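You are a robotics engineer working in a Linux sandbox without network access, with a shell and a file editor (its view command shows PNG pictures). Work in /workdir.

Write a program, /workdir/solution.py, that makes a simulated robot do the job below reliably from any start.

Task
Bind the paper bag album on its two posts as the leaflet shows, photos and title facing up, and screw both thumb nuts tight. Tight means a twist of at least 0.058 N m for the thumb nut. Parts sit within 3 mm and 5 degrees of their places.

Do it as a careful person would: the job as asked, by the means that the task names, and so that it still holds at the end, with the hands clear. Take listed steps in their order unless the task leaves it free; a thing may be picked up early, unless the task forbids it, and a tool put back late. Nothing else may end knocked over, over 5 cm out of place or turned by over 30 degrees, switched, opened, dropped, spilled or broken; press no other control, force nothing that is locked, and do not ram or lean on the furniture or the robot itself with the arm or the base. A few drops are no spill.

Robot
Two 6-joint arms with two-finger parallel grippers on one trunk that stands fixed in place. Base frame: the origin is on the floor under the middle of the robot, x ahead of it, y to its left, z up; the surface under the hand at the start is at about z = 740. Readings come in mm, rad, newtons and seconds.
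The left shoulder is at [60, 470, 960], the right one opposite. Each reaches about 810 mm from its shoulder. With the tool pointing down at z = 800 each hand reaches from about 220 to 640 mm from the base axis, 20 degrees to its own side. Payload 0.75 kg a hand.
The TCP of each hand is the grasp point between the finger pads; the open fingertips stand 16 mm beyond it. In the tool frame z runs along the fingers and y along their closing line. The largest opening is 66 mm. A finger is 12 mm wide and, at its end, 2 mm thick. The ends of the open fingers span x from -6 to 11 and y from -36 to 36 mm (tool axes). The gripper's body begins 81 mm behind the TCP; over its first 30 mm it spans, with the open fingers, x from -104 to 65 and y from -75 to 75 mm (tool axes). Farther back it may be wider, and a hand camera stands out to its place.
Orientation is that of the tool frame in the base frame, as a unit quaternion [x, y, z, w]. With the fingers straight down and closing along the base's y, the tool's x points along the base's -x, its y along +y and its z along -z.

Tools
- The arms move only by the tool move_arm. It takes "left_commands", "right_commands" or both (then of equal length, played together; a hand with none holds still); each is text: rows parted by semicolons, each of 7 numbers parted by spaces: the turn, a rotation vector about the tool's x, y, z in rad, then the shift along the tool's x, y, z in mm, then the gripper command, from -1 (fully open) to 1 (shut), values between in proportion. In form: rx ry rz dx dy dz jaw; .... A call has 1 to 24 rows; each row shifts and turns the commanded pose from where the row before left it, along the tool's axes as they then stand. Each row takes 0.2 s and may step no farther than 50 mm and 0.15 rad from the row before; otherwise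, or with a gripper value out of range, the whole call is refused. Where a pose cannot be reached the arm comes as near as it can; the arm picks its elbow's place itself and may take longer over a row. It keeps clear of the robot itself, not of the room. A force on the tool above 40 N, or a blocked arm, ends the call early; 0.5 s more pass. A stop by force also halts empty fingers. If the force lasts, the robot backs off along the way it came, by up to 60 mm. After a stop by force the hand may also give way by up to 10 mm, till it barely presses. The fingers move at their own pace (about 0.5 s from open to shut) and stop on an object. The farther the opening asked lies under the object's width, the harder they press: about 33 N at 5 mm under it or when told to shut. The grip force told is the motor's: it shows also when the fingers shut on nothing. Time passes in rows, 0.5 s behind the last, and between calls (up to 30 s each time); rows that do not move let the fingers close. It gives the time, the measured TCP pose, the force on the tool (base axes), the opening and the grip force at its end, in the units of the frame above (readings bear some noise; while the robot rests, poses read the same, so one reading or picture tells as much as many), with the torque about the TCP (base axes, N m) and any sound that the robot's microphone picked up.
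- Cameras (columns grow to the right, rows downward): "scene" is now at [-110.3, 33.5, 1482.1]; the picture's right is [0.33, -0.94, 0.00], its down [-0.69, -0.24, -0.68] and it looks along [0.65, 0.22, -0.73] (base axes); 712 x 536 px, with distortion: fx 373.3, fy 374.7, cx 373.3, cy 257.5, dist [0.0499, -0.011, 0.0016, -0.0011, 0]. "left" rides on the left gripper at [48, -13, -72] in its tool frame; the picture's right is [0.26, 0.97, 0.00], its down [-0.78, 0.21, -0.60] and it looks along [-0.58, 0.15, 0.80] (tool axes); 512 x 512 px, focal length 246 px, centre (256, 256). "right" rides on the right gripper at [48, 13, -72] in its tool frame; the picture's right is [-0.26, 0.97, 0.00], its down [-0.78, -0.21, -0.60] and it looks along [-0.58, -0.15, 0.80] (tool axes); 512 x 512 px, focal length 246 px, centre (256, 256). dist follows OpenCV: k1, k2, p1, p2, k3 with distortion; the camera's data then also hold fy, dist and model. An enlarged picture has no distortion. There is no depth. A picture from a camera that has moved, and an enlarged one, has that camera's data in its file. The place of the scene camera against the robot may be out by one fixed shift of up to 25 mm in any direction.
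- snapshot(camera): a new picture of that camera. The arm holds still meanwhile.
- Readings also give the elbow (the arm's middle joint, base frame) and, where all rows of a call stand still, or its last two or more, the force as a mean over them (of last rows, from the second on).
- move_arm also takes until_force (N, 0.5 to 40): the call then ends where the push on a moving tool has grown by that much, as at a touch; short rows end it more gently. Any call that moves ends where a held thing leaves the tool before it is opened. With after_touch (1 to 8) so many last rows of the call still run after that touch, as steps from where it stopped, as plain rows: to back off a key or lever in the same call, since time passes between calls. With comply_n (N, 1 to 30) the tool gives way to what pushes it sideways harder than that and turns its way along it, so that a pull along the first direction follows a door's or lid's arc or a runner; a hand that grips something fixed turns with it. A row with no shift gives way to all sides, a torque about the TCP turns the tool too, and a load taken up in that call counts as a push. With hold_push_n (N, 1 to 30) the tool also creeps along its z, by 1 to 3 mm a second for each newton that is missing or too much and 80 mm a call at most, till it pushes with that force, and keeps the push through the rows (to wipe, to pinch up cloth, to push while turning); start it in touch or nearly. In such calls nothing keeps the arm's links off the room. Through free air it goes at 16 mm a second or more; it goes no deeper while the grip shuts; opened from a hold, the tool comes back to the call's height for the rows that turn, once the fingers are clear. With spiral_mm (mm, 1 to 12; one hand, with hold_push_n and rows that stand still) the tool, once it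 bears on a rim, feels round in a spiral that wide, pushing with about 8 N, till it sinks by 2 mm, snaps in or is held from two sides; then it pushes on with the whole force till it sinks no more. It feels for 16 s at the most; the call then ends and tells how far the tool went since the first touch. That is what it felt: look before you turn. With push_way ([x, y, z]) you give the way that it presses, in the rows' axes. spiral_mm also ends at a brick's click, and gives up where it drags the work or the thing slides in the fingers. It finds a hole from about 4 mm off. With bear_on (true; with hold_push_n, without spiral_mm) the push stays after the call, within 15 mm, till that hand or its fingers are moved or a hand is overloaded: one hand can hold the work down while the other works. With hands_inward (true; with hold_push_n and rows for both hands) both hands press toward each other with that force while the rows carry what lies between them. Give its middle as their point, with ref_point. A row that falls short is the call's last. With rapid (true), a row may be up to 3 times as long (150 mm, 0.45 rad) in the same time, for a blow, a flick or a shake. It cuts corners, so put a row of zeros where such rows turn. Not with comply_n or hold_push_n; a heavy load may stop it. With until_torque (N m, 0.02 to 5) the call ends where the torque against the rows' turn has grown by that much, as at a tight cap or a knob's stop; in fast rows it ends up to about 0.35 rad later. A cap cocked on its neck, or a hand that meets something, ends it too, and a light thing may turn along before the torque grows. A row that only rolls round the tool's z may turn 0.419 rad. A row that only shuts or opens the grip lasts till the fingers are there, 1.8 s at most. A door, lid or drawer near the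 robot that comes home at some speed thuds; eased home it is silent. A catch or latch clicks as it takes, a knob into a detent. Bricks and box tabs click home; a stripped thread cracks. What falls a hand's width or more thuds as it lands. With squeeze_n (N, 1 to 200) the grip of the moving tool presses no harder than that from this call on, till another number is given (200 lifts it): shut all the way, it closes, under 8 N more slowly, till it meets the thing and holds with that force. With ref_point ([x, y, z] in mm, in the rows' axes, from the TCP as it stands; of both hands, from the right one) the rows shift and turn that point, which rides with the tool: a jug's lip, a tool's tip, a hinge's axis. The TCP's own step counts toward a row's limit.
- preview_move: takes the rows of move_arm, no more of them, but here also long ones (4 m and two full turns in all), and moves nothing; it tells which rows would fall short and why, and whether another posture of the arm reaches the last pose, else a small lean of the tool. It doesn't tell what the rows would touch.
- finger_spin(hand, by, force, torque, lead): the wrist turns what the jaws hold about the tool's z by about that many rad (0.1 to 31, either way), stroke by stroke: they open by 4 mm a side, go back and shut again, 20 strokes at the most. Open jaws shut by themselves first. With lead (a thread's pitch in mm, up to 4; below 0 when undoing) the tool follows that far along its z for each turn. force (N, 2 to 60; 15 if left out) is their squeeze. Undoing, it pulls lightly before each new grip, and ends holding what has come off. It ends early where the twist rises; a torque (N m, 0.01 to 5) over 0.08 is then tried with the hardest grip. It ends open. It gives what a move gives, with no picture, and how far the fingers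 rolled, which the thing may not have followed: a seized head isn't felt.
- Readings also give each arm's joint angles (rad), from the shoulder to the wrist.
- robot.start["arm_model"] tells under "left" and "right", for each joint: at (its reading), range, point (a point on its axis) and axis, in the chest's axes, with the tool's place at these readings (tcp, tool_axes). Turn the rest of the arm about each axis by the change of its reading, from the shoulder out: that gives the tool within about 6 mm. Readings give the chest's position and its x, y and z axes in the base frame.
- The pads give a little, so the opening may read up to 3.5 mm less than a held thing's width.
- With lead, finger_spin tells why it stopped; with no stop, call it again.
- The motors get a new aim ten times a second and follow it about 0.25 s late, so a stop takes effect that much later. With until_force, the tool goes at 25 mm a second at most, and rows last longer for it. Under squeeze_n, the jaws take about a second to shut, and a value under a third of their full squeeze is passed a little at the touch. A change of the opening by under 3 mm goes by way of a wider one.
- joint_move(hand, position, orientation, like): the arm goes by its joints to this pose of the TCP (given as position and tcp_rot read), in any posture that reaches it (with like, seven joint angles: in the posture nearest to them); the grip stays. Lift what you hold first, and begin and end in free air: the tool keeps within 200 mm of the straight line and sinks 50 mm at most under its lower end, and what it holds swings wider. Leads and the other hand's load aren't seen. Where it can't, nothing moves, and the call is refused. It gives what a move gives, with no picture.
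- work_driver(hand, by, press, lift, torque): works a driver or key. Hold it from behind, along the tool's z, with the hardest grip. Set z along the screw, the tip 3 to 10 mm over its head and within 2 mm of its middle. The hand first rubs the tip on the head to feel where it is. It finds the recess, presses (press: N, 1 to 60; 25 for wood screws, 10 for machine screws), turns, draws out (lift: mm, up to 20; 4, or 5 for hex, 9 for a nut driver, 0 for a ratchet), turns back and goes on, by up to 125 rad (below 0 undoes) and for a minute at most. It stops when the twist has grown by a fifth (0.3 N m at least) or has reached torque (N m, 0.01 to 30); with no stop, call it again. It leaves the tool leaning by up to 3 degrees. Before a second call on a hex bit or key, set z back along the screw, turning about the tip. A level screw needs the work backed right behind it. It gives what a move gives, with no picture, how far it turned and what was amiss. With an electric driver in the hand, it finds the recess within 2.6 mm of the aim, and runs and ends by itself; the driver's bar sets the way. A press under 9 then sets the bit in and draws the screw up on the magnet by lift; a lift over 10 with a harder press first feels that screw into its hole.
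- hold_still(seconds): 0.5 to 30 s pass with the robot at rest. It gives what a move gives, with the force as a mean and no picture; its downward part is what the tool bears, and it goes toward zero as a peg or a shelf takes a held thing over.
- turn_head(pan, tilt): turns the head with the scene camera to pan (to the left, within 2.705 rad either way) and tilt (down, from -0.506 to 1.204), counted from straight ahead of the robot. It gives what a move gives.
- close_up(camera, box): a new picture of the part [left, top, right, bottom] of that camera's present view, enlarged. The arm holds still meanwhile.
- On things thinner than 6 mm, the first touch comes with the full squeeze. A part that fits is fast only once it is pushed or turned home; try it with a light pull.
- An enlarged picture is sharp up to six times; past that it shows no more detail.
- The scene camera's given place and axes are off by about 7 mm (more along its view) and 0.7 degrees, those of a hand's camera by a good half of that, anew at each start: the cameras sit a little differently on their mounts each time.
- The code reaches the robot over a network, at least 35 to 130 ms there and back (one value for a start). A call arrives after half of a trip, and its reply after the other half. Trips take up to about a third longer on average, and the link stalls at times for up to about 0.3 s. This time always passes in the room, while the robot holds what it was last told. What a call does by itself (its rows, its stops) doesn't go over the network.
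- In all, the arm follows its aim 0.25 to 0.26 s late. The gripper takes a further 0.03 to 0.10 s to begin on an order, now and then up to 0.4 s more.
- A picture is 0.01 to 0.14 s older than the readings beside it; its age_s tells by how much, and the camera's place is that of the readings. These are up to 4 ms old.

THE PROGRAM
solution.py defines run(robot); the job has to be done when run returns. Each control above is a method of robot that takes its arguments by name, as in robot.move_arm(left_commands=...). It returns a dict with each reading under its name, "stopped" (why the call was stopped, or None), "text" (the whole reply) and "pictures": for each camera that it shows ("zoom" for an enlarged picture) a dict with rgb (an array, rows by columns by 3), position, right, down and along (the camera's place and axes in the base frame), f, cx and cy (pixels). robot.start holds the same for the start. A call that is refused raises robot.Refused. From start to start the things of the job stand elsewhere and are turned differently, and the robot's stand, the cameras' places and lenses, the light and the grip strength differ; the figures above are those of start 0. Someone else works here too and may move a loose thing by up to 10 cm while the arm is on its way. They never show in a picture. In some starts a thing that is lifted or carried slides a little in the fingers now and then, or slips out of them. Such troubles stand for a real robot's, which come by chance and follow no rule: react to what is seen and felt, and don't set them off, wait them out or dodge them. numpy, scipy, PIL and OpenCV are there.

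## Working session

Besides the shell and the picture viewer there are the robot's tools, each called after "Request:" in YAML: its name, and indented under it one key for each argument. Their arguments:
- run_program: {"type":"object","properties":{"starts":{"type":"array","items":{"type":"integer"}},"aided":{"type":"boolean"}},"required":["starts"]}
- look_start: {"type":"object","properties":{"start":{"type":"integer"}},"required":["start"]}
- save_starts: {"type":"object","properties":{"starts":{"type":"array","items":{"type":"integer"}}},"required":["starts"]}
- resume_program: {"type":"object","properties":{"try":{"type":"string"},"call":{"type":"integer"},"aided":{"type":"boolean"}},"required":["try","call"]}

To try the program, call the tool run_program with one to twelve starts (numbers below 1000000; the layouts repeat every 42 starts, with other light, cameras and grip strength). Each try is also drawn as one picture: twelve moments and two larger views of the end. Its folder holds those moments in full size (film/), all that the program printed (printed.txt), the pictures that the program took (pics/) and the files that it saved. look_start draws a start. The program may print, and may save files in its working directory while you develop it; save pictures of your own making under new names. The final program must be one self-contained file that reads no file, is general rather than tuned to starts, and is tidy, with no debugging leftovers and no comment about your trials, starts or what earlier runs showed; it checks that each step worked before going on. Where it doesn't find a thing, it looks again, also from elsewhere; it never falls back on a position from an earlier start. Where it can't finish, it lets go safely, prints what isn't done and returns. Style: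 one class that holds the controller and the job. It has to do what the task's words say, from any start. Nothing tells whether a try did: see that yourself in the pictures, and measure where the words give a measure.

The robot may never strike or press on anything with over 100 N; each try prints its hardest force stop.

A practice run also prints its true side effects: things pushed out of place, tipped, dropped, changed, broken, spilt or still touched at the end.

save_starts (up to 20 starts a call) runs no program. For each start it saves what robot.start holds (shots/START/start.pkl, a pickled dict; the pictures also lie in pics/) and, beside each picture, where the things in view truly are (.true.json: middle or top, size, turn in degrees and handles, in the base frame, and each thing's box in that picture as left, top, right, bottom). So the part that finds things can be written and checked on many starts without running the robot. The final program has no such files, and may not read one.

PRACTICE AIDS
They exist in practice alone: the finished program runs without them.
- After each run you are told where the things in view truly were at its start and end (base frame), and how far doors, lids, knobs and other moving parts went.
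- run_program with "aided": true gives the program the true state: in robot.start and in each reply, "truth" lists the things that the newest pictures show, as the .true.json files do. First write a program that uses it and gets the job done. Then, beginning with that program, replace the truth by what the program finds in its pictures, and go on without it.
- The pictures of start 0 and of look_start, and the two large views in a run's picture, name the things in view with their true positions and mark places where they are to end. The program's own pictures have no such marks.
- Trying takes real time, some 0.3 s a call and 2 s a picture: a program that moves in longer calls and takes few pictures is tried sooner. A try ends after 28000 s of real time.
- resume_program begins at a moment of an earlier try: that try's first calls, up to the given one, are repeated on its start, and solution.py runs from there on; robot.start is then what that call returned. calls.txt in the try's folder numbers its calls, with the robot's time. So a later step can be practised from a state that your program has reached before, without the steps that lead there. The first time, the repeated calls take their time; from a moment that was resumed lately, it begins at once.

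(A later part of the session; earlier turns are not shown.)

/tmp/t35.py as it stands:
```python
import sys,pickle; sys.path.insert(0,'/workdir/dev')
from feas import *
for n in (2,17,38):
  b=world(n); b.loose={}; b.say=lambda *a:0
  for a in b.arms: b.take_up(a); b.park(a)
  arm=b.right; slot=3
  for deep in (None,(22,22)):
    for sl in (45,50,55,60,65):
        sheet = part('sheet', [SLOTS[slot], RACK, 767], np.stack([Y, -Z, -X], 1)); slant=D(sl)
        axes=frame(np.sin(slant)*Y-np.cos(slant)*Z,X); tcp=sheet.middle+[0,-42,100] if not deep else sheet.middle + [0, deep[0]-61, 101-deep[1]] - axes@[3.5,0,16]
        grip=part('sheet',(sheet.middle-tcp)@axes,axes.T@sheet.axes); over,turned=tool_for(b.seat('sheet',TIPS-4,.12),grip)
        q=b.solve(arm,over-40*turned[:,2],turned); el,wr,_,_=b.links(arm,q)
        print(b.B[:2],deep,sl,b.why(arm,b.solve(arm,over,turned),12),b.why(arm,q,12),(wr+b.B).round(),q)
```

```bash
cd /workdir; cat src/00_head.py src/05_init.py src/30_plan.py; cat dev/feas.py
```

```text
"""Binds a paper bag album on its two posts with a two-armed robot.

All places are in mm in the board's frame: x and y from the middle of the
cutting board, z as in the robot's base frame.
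"""
from types import SimpleNamespace

import cv2
import numpy as np
from scipy.spatial.transform import Rotation

X, Y, Z = np.eye(3)
DOWN = np.diag([-1.0, 1.0, -1.0])

# The arms.
UPPER_ARM, FOREARM, HAND = np.array([59.55, 0.0, 300.0]), 300.0, 199.7
JOINT_LOW = np.array([-3.0, -1.7, 0.42, -2.98, 0.25, -2.98])
JOINT_HIGH = np.array([3.0, 1.21, 2.9, 2.98, 2.12, 2.98])
OPENING = 66.0

# What is estimated for each arm: joint offsets, sag under weight, the camera's seat,
# the board's place and turn, and small joint offsets that hold only nearby.
OFFSET, SAG, SEAT, SEAT_TURN = slice(0, 6), slice(6, 10), slice(10, 13), slice(13, 16)
ORIGIN, YAW, NEARBY = slice(16, 19), 19, slice(20, 26)
SPREAD = np.r_[0.016, 0.008, 0.01, 0.04, 0.025, 0.045, [0.002] * 4, [4.0] * 3, [0.006] * 3,
               15.0, 15.0, 1.0, 0.01, [0.0009] * 6]
NUDGES = np.vstack([np.zeros(26), np.diag(SPREAD) * 1e-3])

# The board and the grid printed on it, whose lines stray a little from their pitch.
TABLE, MAT, BOARD = 740.0, 758.0, np.array([165.0, 345.0])
PITCH, GRID = 25.4, np.array([0.0, 12.7])
STRAY = np.zeros((2, 41))
STRAY[0, 14:27] = [-.18, .03, .03, .08, -.13, .13, .15, .14, -.02, .19, -.18, -.18, -.36]
STRAY[1, 7:33] = [-.07, .12, -.33, -.22, -.02, .2, -.13, .02, .24, .46, -.14, .01, .21,
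                  -.16, -.34, .06, -.31, -.09, -.21, .11, -.03, .17, -.07, .16, .01, .21]
#CONST

Trouble = RuntimeError


def turn(vector):
    """Rotation matrices from rotation vectors."""
    vector = np.array(vector, float)
    return Rotation.from_rotvec(vector.reshape(-1, 3)).as_matrix().reshape(*vector.shape, 3)


def turn_of(matrix):
    """Rotation vectors from rotation matrices."""
    matrix = np.array(matrix)
    return Rotation.from_matrix(matrix.reshape(-1, 3, 3)).as_rotvec().reshape(matrix.shape[:-1])


def about(axis, angle):
    """Rotation matrices about a unit axis, for an angle or an array of angles."""
    k = np.cross(np.eye(3), axis)
    angle = np.asarray(angle, float)[..., None, None]
    return np.eye(3) + np.sin(angle) * k + (1 - np.cos(angle)) * (k @ k)


def norm(vector):
    return np.linalg.norm(vector, axis=-1)


def unit(vector):
    return vector / norm(vector)[..., None]


def apply(matrix, vector):
    return np.einsum('...ij,...j->...i', matrix, vector)


def lattice(*axes):
    """All combinations of the given values, one to a row."""
    return np.stack(np.meshgrid(*axes, indexing='ij'), -1).reshape(-1, len(axes)).astype(float)


def project(view, points):
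    local = (np.asarray(points, float) - view.p) @ view.R
    return local[..., :2] / np.maximum(local[..., 2:], 1e-3) * view.f + view.c


def rays(view, pixels):
    flat = (np.asarray(pixels, float) - view.c) / view.f
    return np.concatenate([flat, np.ones_like(flat[..., :1])], -1) @ view.R.T


def at_height(view, pixels, z):
    """Where the rays through these pixels meet a level plane."""
    way = rays(view, pixels)
    return view.p + way * ((z - view.p[2]) / np.minimum(way[..., 2:], -1e-6))


def in_view(view, points, margin=0):
    pixels = project(view, points)
    size = np.array(view.rgb.shape[1::-1])
    ahead = (np.asarray(points) - view.p) @ view.R[:, 2] > 5
    return ahead & (pixels > margin).all(-1) & (pixels < size - 1 - margin).all(-1)


def flatten(view, image, corner, across, down, size, how=cv2.INTER_LINEAR):
    """The picture as it lies on a plane: pixel (i, j) shows corner + i * across + j * down."""
    lens = np.array([[view.f, 0, view.c[0]], [0, view.f, view.c[1]], [0, 0, 1]])
    matrix = lens @ view.R.T @ np.stack([across, down, np.asarray(corner) - view.p], 1)
    return cv2.warpPerspective(image, matrix, tuple(int(n) for n in size), flags=how | cv2.WARP_INVERSE_MAP)


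def changed(thing, **values):
    return SimpleNamespace(**{**vars(thing), **values})


def shrunk(view, factor):
    """The same view with a coarser picture."""
    rgb = cv2.resize(view.rgb, None, fx=1 / factor, fy=1 / factor, interpolation=cv2.INTER_AREA)
    return changed(view, rgb=rgb, f=view.f / factor, c=(view.c + 0.5) / factor - 0.5, edges=None)
#FUNC
# What is fixed on the board: the rack's slots, the nest's outline and the two rails.
SLOTS, RACK, NEST = (-118.0, -60.0, -2.0, 56.0, 117.0), -235.0, ((-26, 106), (-72, 72))
ALBUM, RAILS, RAIL_ENDS = ((-18, 98), (-64, 64)), (8.0, 102.0), (141, 330)
BRACKETS = {'left brackets': (40, 74), 'right brackets': (-74, -40)}
#FUNC
def standing(slot):
    """A box round the sheet in a slot of the rack."""
    return block((SLOTS[slot] - 5, SLOTS[slot] + 5), (RACK - 57, RACK + 57), 886 if slot == 4 else 880)
class Part:
    def __init__(self, robot):
        self.robot, self.now = robot, robot.start
        self.left, self.right = self.arms = self.new_arm('left'), self.new_arm('right')
        self.things, self.loose, self.top, self.caution = {}, {}, 807.0, 1.0
        self.head, self.slots, self.drawn, self.numbers = None, None, None, iter(range(10 ** 6))
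        self.chance, self.misses, self.origin, self.board_drawn = np.random.default_rng(0), [], None, False
        self.posts = np.array([[5.0, 52.0, TIPS], [75.0, 52.0, TIPS]])

    def furnish(self):
        """Enters what stands at a fixed place on and round the board."""
        self.things.update(table=block((-900, 900), (-1200, 1200), TABLE), board=box([0, 0, MAT - 20], [*BOARD, 20]),
                           stand=block((-900, 178 - self.origin[0]), (-1200, 1200), 835), nest=block(*NEST, 803),
                           stack=block(*ALBUM, self.top), **{name: block((-27, 107), y, 811) for name, y in BRACKETS.items()})
        heights = (TABLE, 752, 768, 790, 815, 845, 885, 940, 1010)
        for i, (foot, top) in enumerate(zip(heights, heights[1:])):
            self.things['leaflet%d' % i] = block((209 + 0.56 * (foot - TABLE), 600), (-420, 420), top)
        for i, (post, x) in enumerate(zip(self.posts, RAILS)):
            self.things['post%d' % i] = box(post - 25 * Z, [3, 3, 25])
            self.things['rail%d' % i] = block((x - 4, x + 4), RAIL_ENDS, 768)
        for i, x in enumerate(SLOTS):
            self.things['slot%d' % i] = block((x - 11, x + 11), (RACK - 63, RACK + 63), 777)
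            self.things['sheet%d' % i] = standing(i)
# A finger's outline: its z, its two ends along x, and its inner and outer face beyond the pad.
FINGER = np.array([[16, 0, 7, 0, 2], [8, -3, 9, 0, 6], [0, -6, 11, 0, 10], [-10, -10, 12, 1, 15],
                   [-22, -15, 14, 2, 21], [-34, -20, 16, 3, 26], [-46, -26, 23, 4, 29],
                   [-57, -31, 28, 5, 29], [-76, -24, 18, 6, 29]], float)
# The rest of the hand as boxes in the tool's frame: rail, camera, motor, bracket and wrist.
BODY = np.array([[-22, 17, -75, 75, -108, -78], [39, 65, -23, 23, -97, -73], [-40, 12, -23, 23, -136, -88],
                 [-116, -40, -22, 22, -142, -97], [-24, 24, -26, 26, -200, -136]], float)
# Half sizes of the boxes, from the floor up, round the mount of an arm.
MOUNT = ((100, 100, 900), (62, 62, 1005))
PARKED = np.array([-0.05, -0.15, 1.6, 0.0, 1.5, 0.0])
#FUNC
def box(middle, half, yaw=0.0):
    return np.r_[middle, half, yaw]


def block(x, y, top):
    """An upright box that stands on the floor."""
    return box([np.mean(x), np.mean(y), top / 2], [np.ptp(x) / 2, np.ptp(y) / 2, top / 2])


def distances(points, boxes):
    """The distance from each point to the nearest box, right up to 80 mm; negative inside."""
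    points = np.asarray(points, np.float32)
    least = np.full(points.shape[:-1], 1e3, np.float32)
    boxes, flat = np.array(boxes, np.float32).reshape(-1, 7), points.reshape(-1, 3)
    span = np.where(boxes[:, 6:] == 0, boxes[:, 3:6], norm(boxes[:, 3:6])[:, None]) + 80
    near = ((boxes[:, :3] + span > flat.min(0, initial=1e4)) & (boxes[:, :3] - span < flat.max(0, initial=-1e4))).all(1)
    for x, y, z, half_x, half_y, half_z, yaw in boxes[near]:
        dx, dy, cos, sin = points[..., 0] - x, points[..., 1] - y, np.cos(yaw), np.sin(yaw)
        a, b = abs(cos * dx + sin * dy) - half_x, abs(cos * dy - sin * dx) - half_y
        c = abs(points[..., 2] - z) - half_z
        outside = np.sqrt(np.maximum(a, 0) ** 2 + np.maximum(b, 0) ** 2 + np.maximum(c, 0) ** 2)
        least = np.minimum(least, outside + np.minimum(np.maximum(np.maximum(a, b), c), 0))
    return least


def rim(thing):
    """Points along the upper edges of a box and down its corners."""
    x, y, z, half_x, half_y, half_z, _ = thing
    points = lattice(*[np.linspace(-half, half, int(half / 7) + 2) for half in (half_x, half_y)], -18 * np.arange(5))
    sides = (abs(points[:, :2]) > [half_x - 1, half_y - 1]).sum(1)
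    return points[sides + (points[:, 2] == 0) > 1] + [x, y, z + half_z]


def boxes_of(ranges):
    ranges = np.reshape(ranges, (-1, 3, 2))
    return np.c_[ranges.mean(2), np.ptp(ranges, axis=2) / 2, np.zeros(len(ranges))]


def frame(along, closing):
    """Tool axes from the way the fingers point and the line on which they close."""
    along = unit(np.asarray(along, float))
    across = unit(np.cross(closing, along))
    return np.stack([across, np.cross(along, across), along + 0 * across], -1)
class Part:
    # ------------------------------------------------------------ free ways

    @staticmethod
    def finger_points(opening):
        side = [[x, opening / 2 + y, z] for z, *ends in FINGER for x in ends[:2] for y in ends[2:]]
        return np.array([side, np.array(side) * [1, -1, 1]])

    def hand_points(self, arm, opening):
        """Points on the hand and its load in the tool's frame, the room that each needs, and its extra room to the other arm."""
        fingers = self.finger_points(opening).reshape(-1, 3)
        body = [lattice(*[np.linspace(low, high, int((high - low) / 32) + 2) for low, high in part.reshape(3, 2)])
                for part in BODY]
        load = np.zeros((0, 3)) if arm.held is None else arm.held.middle + corners(arm.held.kind) @ arm.held.axes.T
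        points = np.vstack([fingers, *body, load])
        own = np.arange(len(points)) < len(points) - len(load)
        return points, own * self.caution * np.clip(-0.05 * points[:, 2], 0, 6), np.where(own, 20, 4)

    def obstacles(self, without=()):
        boxes = {**self.things, **{name: bounds(thing) for name, thing in self.loose.items()}}
        return [value for name, value in boxes.items() if name not in without]

    def other(self, arm):
        return self.right if arm is self.left else self.left

    def shoulder(self, arm):
        return (arm.shoulder - arm.state[ORIGIN]) @ about(Z, arm.state[YAW])

    def arm_spheres(self, arm, q):
        """Middles and radii of spheres round an arm's links."""
        elbow, wrist, _, _ = self.links(arm, q)
        middles = [elbow + share * (self.shoulder(arm) - elbow) for share in (0.5, 0.25, 0)]
        middles += [elbow + share * (wrist - elbow) for share in np.linspace(0.15, 1, 7)]
        return np.stack(middles, -2), np.array([55] * 3 + [45] * 7)

    def room_to_mate(self, mate, q, points):
        """How far these points are from the other arm, its hand and its load."""
        middles, radii = self.arm_spheres(mate, q)
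        room = distances(points, np.c_[middles, np.outer(radii, [0.8] * 3), 0 * radii])
        tcp, axes = self.pose(mate, q)
        points = (points - tcp) @ axes
        if mate.held is not None:
            load = box([0, -50, 0], [50, 58, 0]) if mate.held.kind == 'sheet' else box([0, 0, 0], [55, 0, 0])
            room = np.minimum(room, distances((points - mate.held.middle) @ mate.held.axes, load))
        return np.minimum(room, distances(points, boxes_of([*BODY, [-30, 28, -62, 62, -80, -30], [-18, 16, -55, 55, -30, 16]])))

    def clearance(self, arm, q, opening=None, without=(), mate_at=None):
        """The room that the arm has to spare at each of these postures; very low beyond its joints' ends."""
        q, mate = np.atleast_2d(q), self.other(arm)
        spare = np.full(len(q), -1e3)
        valid = ((q > JOINT_LOW) & (q < JOINT_HIGH)).all(1)
        if not valid.any():
            return spare
        opening = (1 - arm.jaw) * OPENING / 2 if opening is None else opening
        hand, room, apart = self.hand_points(arm, opening)
        tcp, axes = self.pose(arm, q[valid])
        hand, bracket = tcp[:, None] + hand @ axes.transpose(0, 2, 1), hand[:, 0] < -60
        middles, radii = self.arm_spheres(arm, q[valid])
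        points, room, apart = np.concatenate([hand, middles], 1), np.r_[room, radii], np.r_[apart, 0 * radii + 20]
        mounts = [box(self.shoulder(each) * [1, 1, 0], half) for each in self.arms for half in MOUNT]
        free = [distances(points, self.obstacles(without)) - room, distances(hand, mounts) - 10,
                self.room_to_mate(mate, self.joints(mate) if mate_at is None else mate_at, points) - room - apart]
        if 'stand' in self.things:
            free.append(distances(hand[:, bracket], self.things['stand']) - 21)
        if arm.held is not None:
            free += [norm(hand - middles[:, i, None]) - 60 for i in range(3)]
        rims = np.vstack([np.zeros(3)] + [rim(thing) for name, thing in self.things.items()
                                          if name not in without and thing[3:5].max() < 80 and thing[2] + thing[5] > 800])
        rims = rims[((rims > hand.min((0, 1)) - 30) & (rims < hand.max((0, 1)) + 30)).all(1)]
        roots = [[-24, 20, *np.sort([side * (opening / 2 + 4), side * (opening / 2 + 27)]), -76, -40] for side in (-1, 1)]
        free.append(distances((rims - tcp[:, None]) @ axes, boxes_of([*BODY, *roots])) - 3 * self.caution)
        spare[valid] = np.hstack(free).min(1)
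        return spare

    @staticmethod
    def between(*postures):
        return np.vstack([np.linspace(a, b, int(abs(b - a).max() / 0.03) + 2)[1:]
                          for a, b in zip(postures, postures[1:])])

    def route(self, arm, goal):
        """Joint readings along a free way to this posture, or None."""
        ends = np.clip([self.joints(arm), goal], JOINT_LOW + 0.002, JOINT_HIGH - 0.002)
        spare, places = self.clearance(arm, ends), self.pose(arm, ends)[0]
        slack = np.minimum(spare - 1, 0.6 * spare)

        def advance(a, b):
            """The postures from a toward b, as far as they are free."""
            path = self.between(a, b)
            needed = np.minimum(slack + 0.12 * norm(self.pose(arm, path)[0][:, None] - places), 15).min(1)
            free = np.cumprod(self.clearance(arm, path) > needed)
            return path[:free.sum()], free.all()

        chance, scale = self.chance, np.array([1, 1, 1, 0.4, 0.4, 0.3])
        trees, order = [[[ends[0]]], [[ends[1]]]], None
        for attempt in range(1000):
            side = attempt % 2
            tcp, axes = self.pose(arm, trees[side][chance.integers(len(trees[side]))][-1])
            if attempt == 0:
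                target = ends[0]
            elif attempt % 8 in (3, 4):
                target = trees[side][-1][-1] - 0.4 * chance.random() * np.eye(6)[1]
            elif attempt % 4 < 2 or attempt < 8:
                shifts = chance.random((16, 2)) @ [70 * Z, -60 * axes[:, 2]] + chance.normal(0, min(attempt, 40), (16, 3))
                targets = self.solve(arm, tcp + shifts * chance.uniform(0.3, 1), axes + np.zeros((16, 1, 1)))
                target = targets[np.minimum(self.clearance(arm, targets), 20).argmax()]
            else:
                target = ends[0] + chance.random() * (ends[1] - ends[0]) + chance.normal(-0.3 * np.eye(6)[1], 0.2 / scale)
            reached = []
            for tree in (trees[side], trees[1 - side]):
                branch = min(tree, key=lambda way: norm((way[-1] - target) * scale))
                path, whole = advance(branch[-1], target)
                if len(path) < 3 and not whole:
                    break
                target = target if whole else path[-2]
                tree.append(branch + [target])
                reached.append(whole)
            if reached[1:] == [True]:
                order = trees[0][-1] + trees[1][-1][-2::-1]
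                break
        if order is None:
            return None
        short = [0]
        while short[-1] < len(order) - 1:
            short.append(next((i for i in range(len(order) - 1, short[-1] + 1, -1)
                               if advance(order[short[-1]], order[i])[1]), short[-1] + 1))
        return self.between(*[order[i] for i in short])

    def travel(self, arm, goal, pace=1.0):
        """Goes to a posture by a free way."""
        if arm.calls > 25:
            self.take_up(arm)
        path = self.route(arm, goal)
        if path is None:
            raise Trouble('no free way for the %s arm' % arm.name)
        if not self.follow(arm, path, pace):
            raise Trouble('the %s arm was stopped on its way' % arm.name)

    def park(self, arm):
        if abs(self.joints(arm) - PARKED).max() > 0.08:
            self.travel(arm, PARKED)

    def unhidden(self, arm, pixels, opening):
        """Which pixels of a hand's picture are neither off its edge nor on its fingers."""
        mask = np.zeros((512, 512), np.uint8)
        camera = changed(arm.camera, p=arm.camera.p + arm.state[SEAT])
        for finger in self.finger_points(opening):
            cv2.fillConvexPoly(mask, cv2.convexHull(np.round(project(camera, finger[:-4])).astype(np.int32)), 1)
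        mask[[0, -1]] = mask[:, [0, -1]] = 1
        room = cv2.distanceTransform(1 - mask, cv2.DIST_L2, 3)
        u, v = np.moveaxis(np.clip(pixels, 0, 511).astype(int), -1, 0)
        return room[v, u]

    def viewpoint(self, arm, points, distance, toward=Z, leeway=0.6, without=()):
        """A posture from which the hand's camera sees these points, from about the given side."""
        points = np.asarray(points, float)
        middle, chance, count = points.mean(0), self.chance, 6000
        side = unit(toward + chance.normal(0, leeway / 2, (count, 3)) * chance.random((count, 1)))
        span = distance * chance.uniform(0.95, 1.4, count)
        sight = unit(rays(arm.camera, chance.uniform([150, 60], [362, 360], (count, 2))))
        axes = frame(-side, chance.normal(size=(count, 3))) @ frame(sight, Y).transpose(0, 2, 1)
        eye = middle + side * span[:, None]
        q = self.solve(arm, eye - axes @ (arm.camera.p + arm.state[SEAT]), axes)
        local = (points - eye[:, None]) @ axes @ arm.camera.R
        room = self.unhidden(arm, local[..., :2] / np.maximum(local[..., 2:], 1) * arm.camera.f + arm.camera.c,
                             (1 - arm.jaw) * OPENING / 2).min(1)
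        cost = (4 * norm(side - toward) / leeway + 3 * span / distance - np.minimum(room, 40) / 20
                + 0.4 * norm((q - self.joints(arm)) * [1, 1, 1, 0.5, 0.5, 0.5]))
        good = np.nonzero((room > 12) & ((q > JOINT_LOW + 0.1) & (q < JOINT_HIGH - 0.1)).all(1))[0]
        good = good[np.argsort(cost[good])][:300]
        lines = points[:, None] + np.linspace(0.08, 1, 30)[:, None] * (eye[good, None, None] - points[:, None])
        open_view = distances(lines, self.obstacles(without)) > 0
        good = good[open_view.all((1, 2)) & (self.clearance(arm, q[good]) > 15)]
        return q[good[0]] if len(good) else None

    def calibrate(self, arm):
        """Looks at the mat from a few sides, to learn how the arm truly stands."""
        spot = np.array([-70, 150, MAT] if arm is self.left else [-60, -115, MAT])
        views = []
        self.set_jaws(arm, OPENING, 1)
        for x, y, distance, aside in ((0, 0, 260, 0), (-0.5, 0, 180, 0), (0, 0.5, 180, 0), (0, 0.3, 320, 80),
                                      (-0.4, 0.4, 240, 60), (0.2, 0, 200, 110), (-0.3, 0, 330, 30)):
            posture = self.viewpoint(arm, [spot + aside * arm.side * Y], distance if arm.looks else max(distance, 260),
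                                     unit(np.array([x, -y * arm.side, 1])), 0.7)
            if posture is not None:
                self.travel(arm, posture)
                views.append(self.look(arm))
            if len(arm.looks) > 2 and len(views) > 2:
                self.see_fingers(arm, views)
            if len(arm.looks) > 3 and arm.tips is not None:
                return
        if len(arm.looks) < 2:
            raise Trouble('the %s camera did not see the mat' % arm.name)
import sys,os,time; sys.path.insert(0,'/workdir/dev'); os.chdir('/tmp')
from mock import *
from devbot import *
ODD={22:(90,-90),25:(90,90),34:(90,90),5:(38,90)}
def world(n):
    b=mocked(Dev)(Mock(n)); b.aided_origin(); b.origin=b.B; b.furnish(); b.aided_survey()
    for t in b.loose.values():
        if t.kind=='nut' and n in ODD and abs(t.axes[2,2])<.95: t.axes=about(Z,D(ODD[n][1]))@about(Y,D(ODD[n][0]))
    if n in (10,16,24): b.loose['nutx']=changed(part('nut',[131,11,764.5] if n==10 else [129,15,764.5] if n==16 else [119,-12,764.5]),worth=2)
    return b
def tag(b,p,t,leg):
    return '%s%s%.0f/%d%s%s%s'%(t.kind[0],p.arm.name[0].upper(),min(p.cost,99),round(np.degrees(np.arctan2(-p.shut.axes[0,2],-p.shut.axes[2,2]))*-1),'k%.1f'%p.skew if p.skew else '','' if p.final else '*','!%.1f'%b.caution if b.caution<1 else '')+(str(t.middle.astype(int))+str(round(np.degrees(np.arctan2(t.axes[1,0],t.axes[0,0])))) if p.cost>15 and not leg else '')
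if __name__=='__main__':
  for n in (map(int,sys.argv[1:]) if sys.argv[1:] else range(42)):
    t0=time.time(); b=world(n); out=[]
    for k in b.known('nut'):
        goal=part('nut',[75,52,853]); b.things['stack']=block((-18,98),(-64,64),846); late=b.plan_carry(k,goal,2).cost; b.things['stack']=block((-18,98),(-64,64),807)
        if not np.isfinite(late):
            for b.caution in (1,.2,-.6):
                p=b.plan_carry(k,goal,2,False)
                if p.cost<99: break
            out.append('EARLY '+tag(b,p,b.loose[k],0)); b.caution=1
            if p.cost<99: b.loose[k]=p.placed
    for step,slot in enumerate((3,0,2,1,4,None)):
        if slot is not None: del b.things['sheet%d'%slot]; b.top=min(811+8*step,843); b.things['stack']=block((-18,98),(-64,64),b.top+3)
        kind='strip' if step<4 else 'nut'
        goal=part('strip',[40,52,846]) if step<4 else part('nut',[75 if step==4 else 5,52,853])
        names=[k for k,t in b.loose.items() if t.kind==kind]
        if not names: continue
        for leg in range(4):
            for halts,b.caution,lim in ((0,1,10),(2,1,999),(2,.2,999),(2,-.6,999)):
                P={k:b.plan_carry(k,goal,halts) for k in names}
                if min(p.cost for p in P.values())<lim: break
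            k=min(P,key=lambda k:P[k].cost); p=P[k]; t=b.loose.pop(k)
            out.append(tag(b,p,t,leg)); b.caution=1
            if p.final or p.cost>98: break
            b.loose[k]=p.placed
    print(n,b.B[:2].astype(int),*out,'%.0fs'%(time.time()-t0),flush=True)
```

```bash
cd /workdir; python3 /tmp/t35.py 2>&1 | cut -c1-220
```

```text
[415. 130.] None 45 {'mate': 925.0, 'nest': 23.6, 'right brackets': 15.4, 'sheet0': -24.8, 'sheet1': 16.3, 'sheet2': 17.8} {'mate': 925.0, 'stand': 4.2, 'slot0': 17.8, 'sheet0': -10.0, 'slot1': 23.8, 'sheet1': -10.4} [24
[415. 130.] None 50 {'mate': 925.0, 'nest': 23.5, 'right brackets': 15.4, 'sheet0': -12.9, 'sheet1': 21.5} {'mate': 925.0, 'stand': 0.5, 'slot0': 15.9, 'sheet0': -7.6, 'sheet1': -8.0} [229. -70. 876.] [ 1.17  0.82  1.7  
[415. 130.] None 55 {'mate': 925.0, 'board': 24.8, 'nest': 23.5, 'right brackets': 15.4, 'sheet0': 0.9, 'sheet1': 17.8} {'mate': 925.0, 'stand': -1.5, 'slot0': 20.0, 'sheet0': 6.3, 'sheet1': 2.6} [217. -54. 874.] [ 1.21 
[415. 130.] None 60 {'mate': 925.0, 'board': 24.0, 'nest': 23.6, 'right brackets': 15.6, 'sheet0': 15.8, 'sheet1': 19.1} {'mate': 925.0, 'stand': -1.6, 'sheet0': 20.3, 'sheet1': 12.5} [205. -36. 872.] [ 1.25  0.88  1.58 
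[415. 130.] None 65 {'mate': 925.0, 'board': 23.2, 'stand': 18.3, 'nest': 23.7, 'stack': 24.7, 'right brackets': 15.9, 'sheet1': 23.9} {'mate': 925.0, 'stand': -5.7, 'sheet0': 13.8, 'sheet1': 21.4} [196. -18. 870.] [ 1.2
[415. 130.] (22, 22) 45 {'mate': 925.0, 'board': 24.9, 'stand': 20.8, 'nest': 23.3, 'stack': 23.6, 'right brackets': 15.1, 'sheet0': -13.9} {'mate': 925.0, 'stand': -6.5, 'slot0': 17.1, 'sheet0': -6.7, 'sheet1': -6.1} [2
[415. 130.] (22, 22) 50 {'mate': 925.0, 'board': 24.0, 'stand': 19.2, 'nest': 23.6, 'stack': 23.9, 'right brackets': 15.5, 'sheet0': 1.5} {'mate': 925.0, 'stand': -11.1, 'slot0': 22.7, 'sheet0': 8.3, 'sheet1': 7.6} [218.
[415. 130.] (22, 22) 55 {'mate': 925.0, 'board': 23.0, 'stand': 19.0, 'nest': 24.1, 'stack': 24.7, 'right brackets': 16.2, 'sheet0': 18.2} {'mate': 925.0, 'stand': -13.7, 'sheet0': 21.8, 'sheet1': 20.7} [205. -39. 873.] 
[415. 130.] (22, 22) 60 {'mate': 925.0, 'board': 22.1, 'stand': 14.5, 'right brackets': 17.5} {'mate': 925.0, 'board': 24.5, 'stand': -14.2, 'sheet0': 18.6} [193. -20. 870.] [ 1.29  0.91  1.52 -2.2   1.03  0.91]
[415. 130.] (22, 22) 65 {'mate': 925.0, 'board': 21.1, 'stand': 6.4, 'right brackets': 18.8} {'mate': 925.0, 'board': 23.1, 'stand': -13.0, 'sheet0': 24.5} [183.  -1. 868.] [ 1.32  0.95  1.43 -2.07  1.08  0.81]
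[415. -70.] None 45 {'mate': -1000.0} {'mate': -1000.0} [ 244. -286.  878.] [ 0.79  0.59  2.41 -3.13  1.35  1.48]
[415. -70.] None 50 {'mate': -1000.0} {'mate': 104.1, 'stand': 0.5, 'slot0': 15.9, 'sheet0': -7.6, 'sheet1': -8.0} [ 229. -270.  876.] [ 0.87  0.6   2.4  -2.96  1.36  1.45]
[415. -70.] None 55 {'mate': 925.0, 'board': 24.8, 'nest': 23.5, 'right brackets': 15.4, 'sheet0': 0.9, 'sheet1': 17.8} {'mate': 925.0, 'stand': -1.5, 'slot0': 20.0, 'sheet0': 6.3, 'sheet1': 2.6} [ 217. -254.  874.] [ 0.
[415. -70.] None 60 {'mate': 925.0, 'board': 24.0, 'nest': 23.6, 'right brackets': 15.6, 'sheet0': 15.8, 'sheet1': 19.1} {'mate': 925.0, 'stand': -1.6, 'sheet0': 20.3, 'sheet1': 12.5} [ 205. -236.  872.] [ 1.02  0.63  2.
[415. -70.] None 65 {'mate': 925.0, 'board': 23.2, 'stand': 18.3, 'nest': 23.7, 'stack': 24.7, 'right brackets': 15.9, 'sheet1': 23.9} {'mate': 925.0, 'stand': -5.7, 'sheet0': 13.8, 'sheet1': 21.4} [ 196. -218.  870.] [ 
[415. -70.] (22, 22) 45 {'mate': -1000.0} {'mate': -1000.0} [ 233. -273.  877.] [ 0.85  0.6   2.4  -3.07  1.35  1.48]
[415. -70.] (22, 22) 50 {'mate': 925.0, 'board': 24.0, 'stand': 19.2, 'nest': 23.6, 'stack': 23.9, 'right brackets': 15.5, 'sheet0': 1.5} {'mate': 925.0, 'stand': -11.1, 'slot0': 22.7, 'sheet0': 8.3, 'sheet1': 7.6} [ 218
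[415. -70.] (22, 22) 55 {'mate': 925.0, 'board': 23.0, 'stand': 19.0, 'nest': 24.1, 'stack': 24.7, 'right brackets': 16.2, 'sheet0': 18.2} {'mate': 925.0, 'stand': -13.7, 'sheet0': 21.8, 'sheet1': 20.7} [ 205. -239.  873
[415. -70.] (22, 22) 60 {'mate': 925.0, 'board': 22.1, 'stand': 14.5, 'right brackets': 17.5} {'mate': 925.0, 'board': 24.5, 'stand': -14.2, 'sheet0': 18.6} [ 193. -220.  870.] [ 1.09  0.64  2.32 -2.56  1.36  1.37]
[415. -70.] (22, 22) 65 {'mate': 925.0, 'board': 21.1, 'stand': 6.4, 'right brackets': 18.8} {'mate': 925.0, 'board': 23.1, 'stand': -13.0, 'sheet0': 24.5} [ 183. -201.  868.] [ 1.15  0.66  2.26 -2.41  1.36  1.32]
[415.  80.] None 45 {'mate': 925.0, 'nest': 23.6, 'right brackets': 15.4, 'sheet0': -24.8, 'sheet1': 16.3, 'sheet2': 17.8} {'mate': 925.0, 'stand': 4.2, 'slot0': 17.8, 'sheet0': -10.0, 'slot1': 23.8, 'sheet1': -10.4} [ 2
[415.  80.] None 50 {'mate': 925.0, 'nest': 23.5, 'right brackets': 15.4, 'sheet0': -12.9, 'sheet1': 21.5} {'mate': 925.0, 'stand': 0.5, 'slot0': 15.9, 'sheet0': -7.6, 'sheet1': -8.0} [ 229. -120.  876.] [ 1.12  0.74  1.
[415.  80.] None 55 {'mate': 925.0, 'board': 24.8, 'nest': 23.5, 'right brackets': 15.4, 'sheet0': 0.9, 'sheet1': 17.8} {'mate': 925.0, 'stand': -1.5, 'slot0': 20.0, 'sheet0': 6.3, 'sheet1': 2.6} [ 217. -104.  874.] [ 1.
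[415.  80.] None 60 {'mate': 925.0, 'board': 24.0, 'nest': 23.6, 'right brackets': 15.6, 'sheet0': 15.8, 'sheet1': 19.1} {'mate': 925.0, 'stand': -1.6, 'sheet0': 20.3, 'sheet1': 12.5} [205. -86. 872.] [ 1.21  0.79  1.81 
[415.  80.] None 65 {'mate': 925.0, 'board': 23.2, 'stand': 18.3, 'nest': 23.7, 'stack': 24.7, 'right brackets': 15.9, 'sheet1': 23.9} {'mate': 925.0, 'stand': -5.7, 'sheet0': 13.8, 'sheet1': 21.4} [196. -68. 870.] [ 1.2
[415.  80.] (22, 22) 45 {'mate': 925.0, 'board': 24.9, 'stand': 20.8, 'nest': 23.3, 'stack': 23.6, 'right brackets': 15.1, 'sheet0': -13.9} {'mate': 925.0, 'stand': -6.5, 'slot0': 17.1, 'sheet0': -6.7, 'sheet1': -6.1} [ 
[415.  80.] (22, 22) 50 {'mate': 925.0, 'board': 24.0, 'stand': 19.2, 'nest': 23.6, 'stack': 23.9, 'right brackets': 15.5, 'sheet0': 1.5} {'mate': 925.0, 'stand': -11.1, 'slot0': 22.7, 'sheet0': 8.3, 'sheet1': 7.6} [ 218
[415.  80.] (22, 22) 55 {'mate': 925.0, 'board': 23.0, 'stand': 19.0, 'nest': 24.1, 'stack': 24.7, 'right brackets': 16.2, 'sheet0': 18.2} {'mate': 925.0, 'stand': -13.7, 'sheet0': 21.8, 'sheet1': 20.7} [205. -89. 873.] 
[415.  80.] (22, 22) 60 {'mate': 925.0, 'board': 22.1, 'stand': 14.5, 'right brackets': 17.5} {'mate': 925.0, 'board': 24.5, 'stand': -14.2, 'sheet0': 18.6} [193. -70. 870.] [ 1.25  0.81  1.76 -2.3   1.1   1.05]
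[415.  80.] (22, 22) 65 {'mate': 925.0, 'board': 21.1, 'stand': 6.4, 'right brackets': 18.8} {'mate': 925.0, 'board': 23.1, 'stand': -13.0, 'sheet0': 24.5} [183. -51. 868.] [ 1.29  0.85  1.68 -2.16  1.14  0.96]
```

```bash
cd /workdir; grep -n "def reach_cost" -A22 src/*.py | cut -c1-190; grep -n "def why" -A22 dev/devbot.py
```

```text
src/50_grip.py:46:    def reach_cost(self, arm, tcp, axes, opening, without=()):
src/50_grip.py-47-        """How awkward these tool poses are, with the way down to them; infinite where they can't be had."""
src/50_grip.py-48-        shape, tcp, axes = tcp.shape[:-1], tcp.reshape(-1, 3), axes.reshape(-1, 3, 3)
src/50_grip.py-49-        low, high = self.solve(arm, tcp + 1.5 * Z, axes), self.solve(arm, tcp + 35 * Z, axes)
src/50_grip.py-50-        margin = np.minimum(np.minimum(low, high) - JOINT_LOW, JOINT_HIGH - np.maximum(low, high))
src/50_grip.py-51-        cost = (np.maximum(1 - margin / [0.3, 0.3, 0.6, 0.4, 0.3, 0.4], 0) ** 2).sum(1) * 8
src/50_grip.py-52-        good = np.nonzero((margin > [0.1, 0.02, 0.1, 0.1, 0.1, 0.1]).all(1))[0]
src/50_grip.py-53-        for q, room in ((low, 0), (high, 3)):
src/50_grip.py-54-            good = good[self.clearance(arm, q[good], opening, without, mate_at=PARKED) > room]
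src/50_grip.py-55-        return np.where(np.isin(np.arange(len(cost)), good), cost, np.inf).reshape(shape)
src/50_grip.py-56-
src/50_grip.py-57-    def ways_to_hold(self, thing, grips, without, shunned=()):
src/50_grip.py-58-        """For each arm and grip, the cost of holding a thing that lies so, and the best of its like poses."""
src/50_grip.py-59-        first, count = thing.axes, 2 if thing.kind == 'strip' else 36
src/50_grip.py-60-        if thing.kind == 'nut' and abs(first[2, 2]) < 0.97:
src/50_grip.py-61-            first, count = frame(first[:, 2], np.cross(Z, first[:, 2])), 2
src/50_grip.py-62-        alike = first @ about(Z, np.arange(count) * 2 * np.pi / count)
src/50_grip.py-63-        tool = alike @ grips.axes.transpose(0, 2, 1)[:, None]
src/50_grip.py-64-        tcp = thing.middle - apply(tool, grips.middle[:, None])
src/50_grip.py-65-        cost = np.full((2, *tcp.shape[:2]), np.inf)
src/50_grip.py-66-        for opening in np.unique(grips.opening):
src/50_grip.py-67-            some = grips.opening == opening
src/50_grip.py-68-            cost[:, some] = [self.reach_cost(arm, tcp[some], tool[some], opening, without) for arm in self.arms]
104:    def why(s,arm,q,opening=None,without=()):
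105-        keep=s.things,s.loose; th={**s.things,**{k:bounds(t) for k,t in s.loose.items()}}; out={}
106-        s.things={}; s.loose={}; base=out['mate']=s.clearance(arm,q,opening).min()
107-        for k in th:
108-            if k in without: continue
109-            s.things={k:th[k]}; c=s.clearance(arm,q,opening).min()
110-            if c<min(base,25): out[k]=c
111-        s.things,s.loose=keep
112-        return {k:round(float(v),1) for k,v in out.items()}
113-    def true_loose(s):
114-        out=[]
115-        for t in s.true('strip'): out.append(part('strip',np.r_[t['at'][:2],np.mean(t['foot_top_z'])],about(Z,D(t['yaw']+90))))
116-        for t in s.true('nut'): out.append(part('nut',np.r_[t['at'][:2],np.mean(t['foot_top_z'])+(0.2 if t['tilt']==90 else 0)],about(Z,D(t['yaw']))@about(Y,D(t['tilt']))))
117-        return [changed(o,worth=2) for o in out if o.middle[2]<800]
118-    def aided_survey(s):
119-        s.loose={'%s%d'%(t.kind,i):t for i,t in enumerate(s.true_loose())}
120-    def see_holes(s,view,thing,*a):
121-        t,fit=super().see_holes(view,thing,*a); s.say('  holes fit %.2f'%fit,'moved',(holes(t)-holes(thing)).ravel(),'rel',(holes(t)-s.posts).ravel()); return t,fit
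122-    def see_posts(s,*a,**k):
123-        p,fit=super().see_posts(*a,**k); s.say('  posts fit %.2f'%fit,p[:,:2].ravel()); return p,fit
124-    def settle(s,*a,**k):
125-        n=s.n; e=super().settle(*a,**k); s.say('  settle %.2f in %d'%(e,s.n-n)); return e
126-    def set_jaws(s,arm,w,*a,**k):
```

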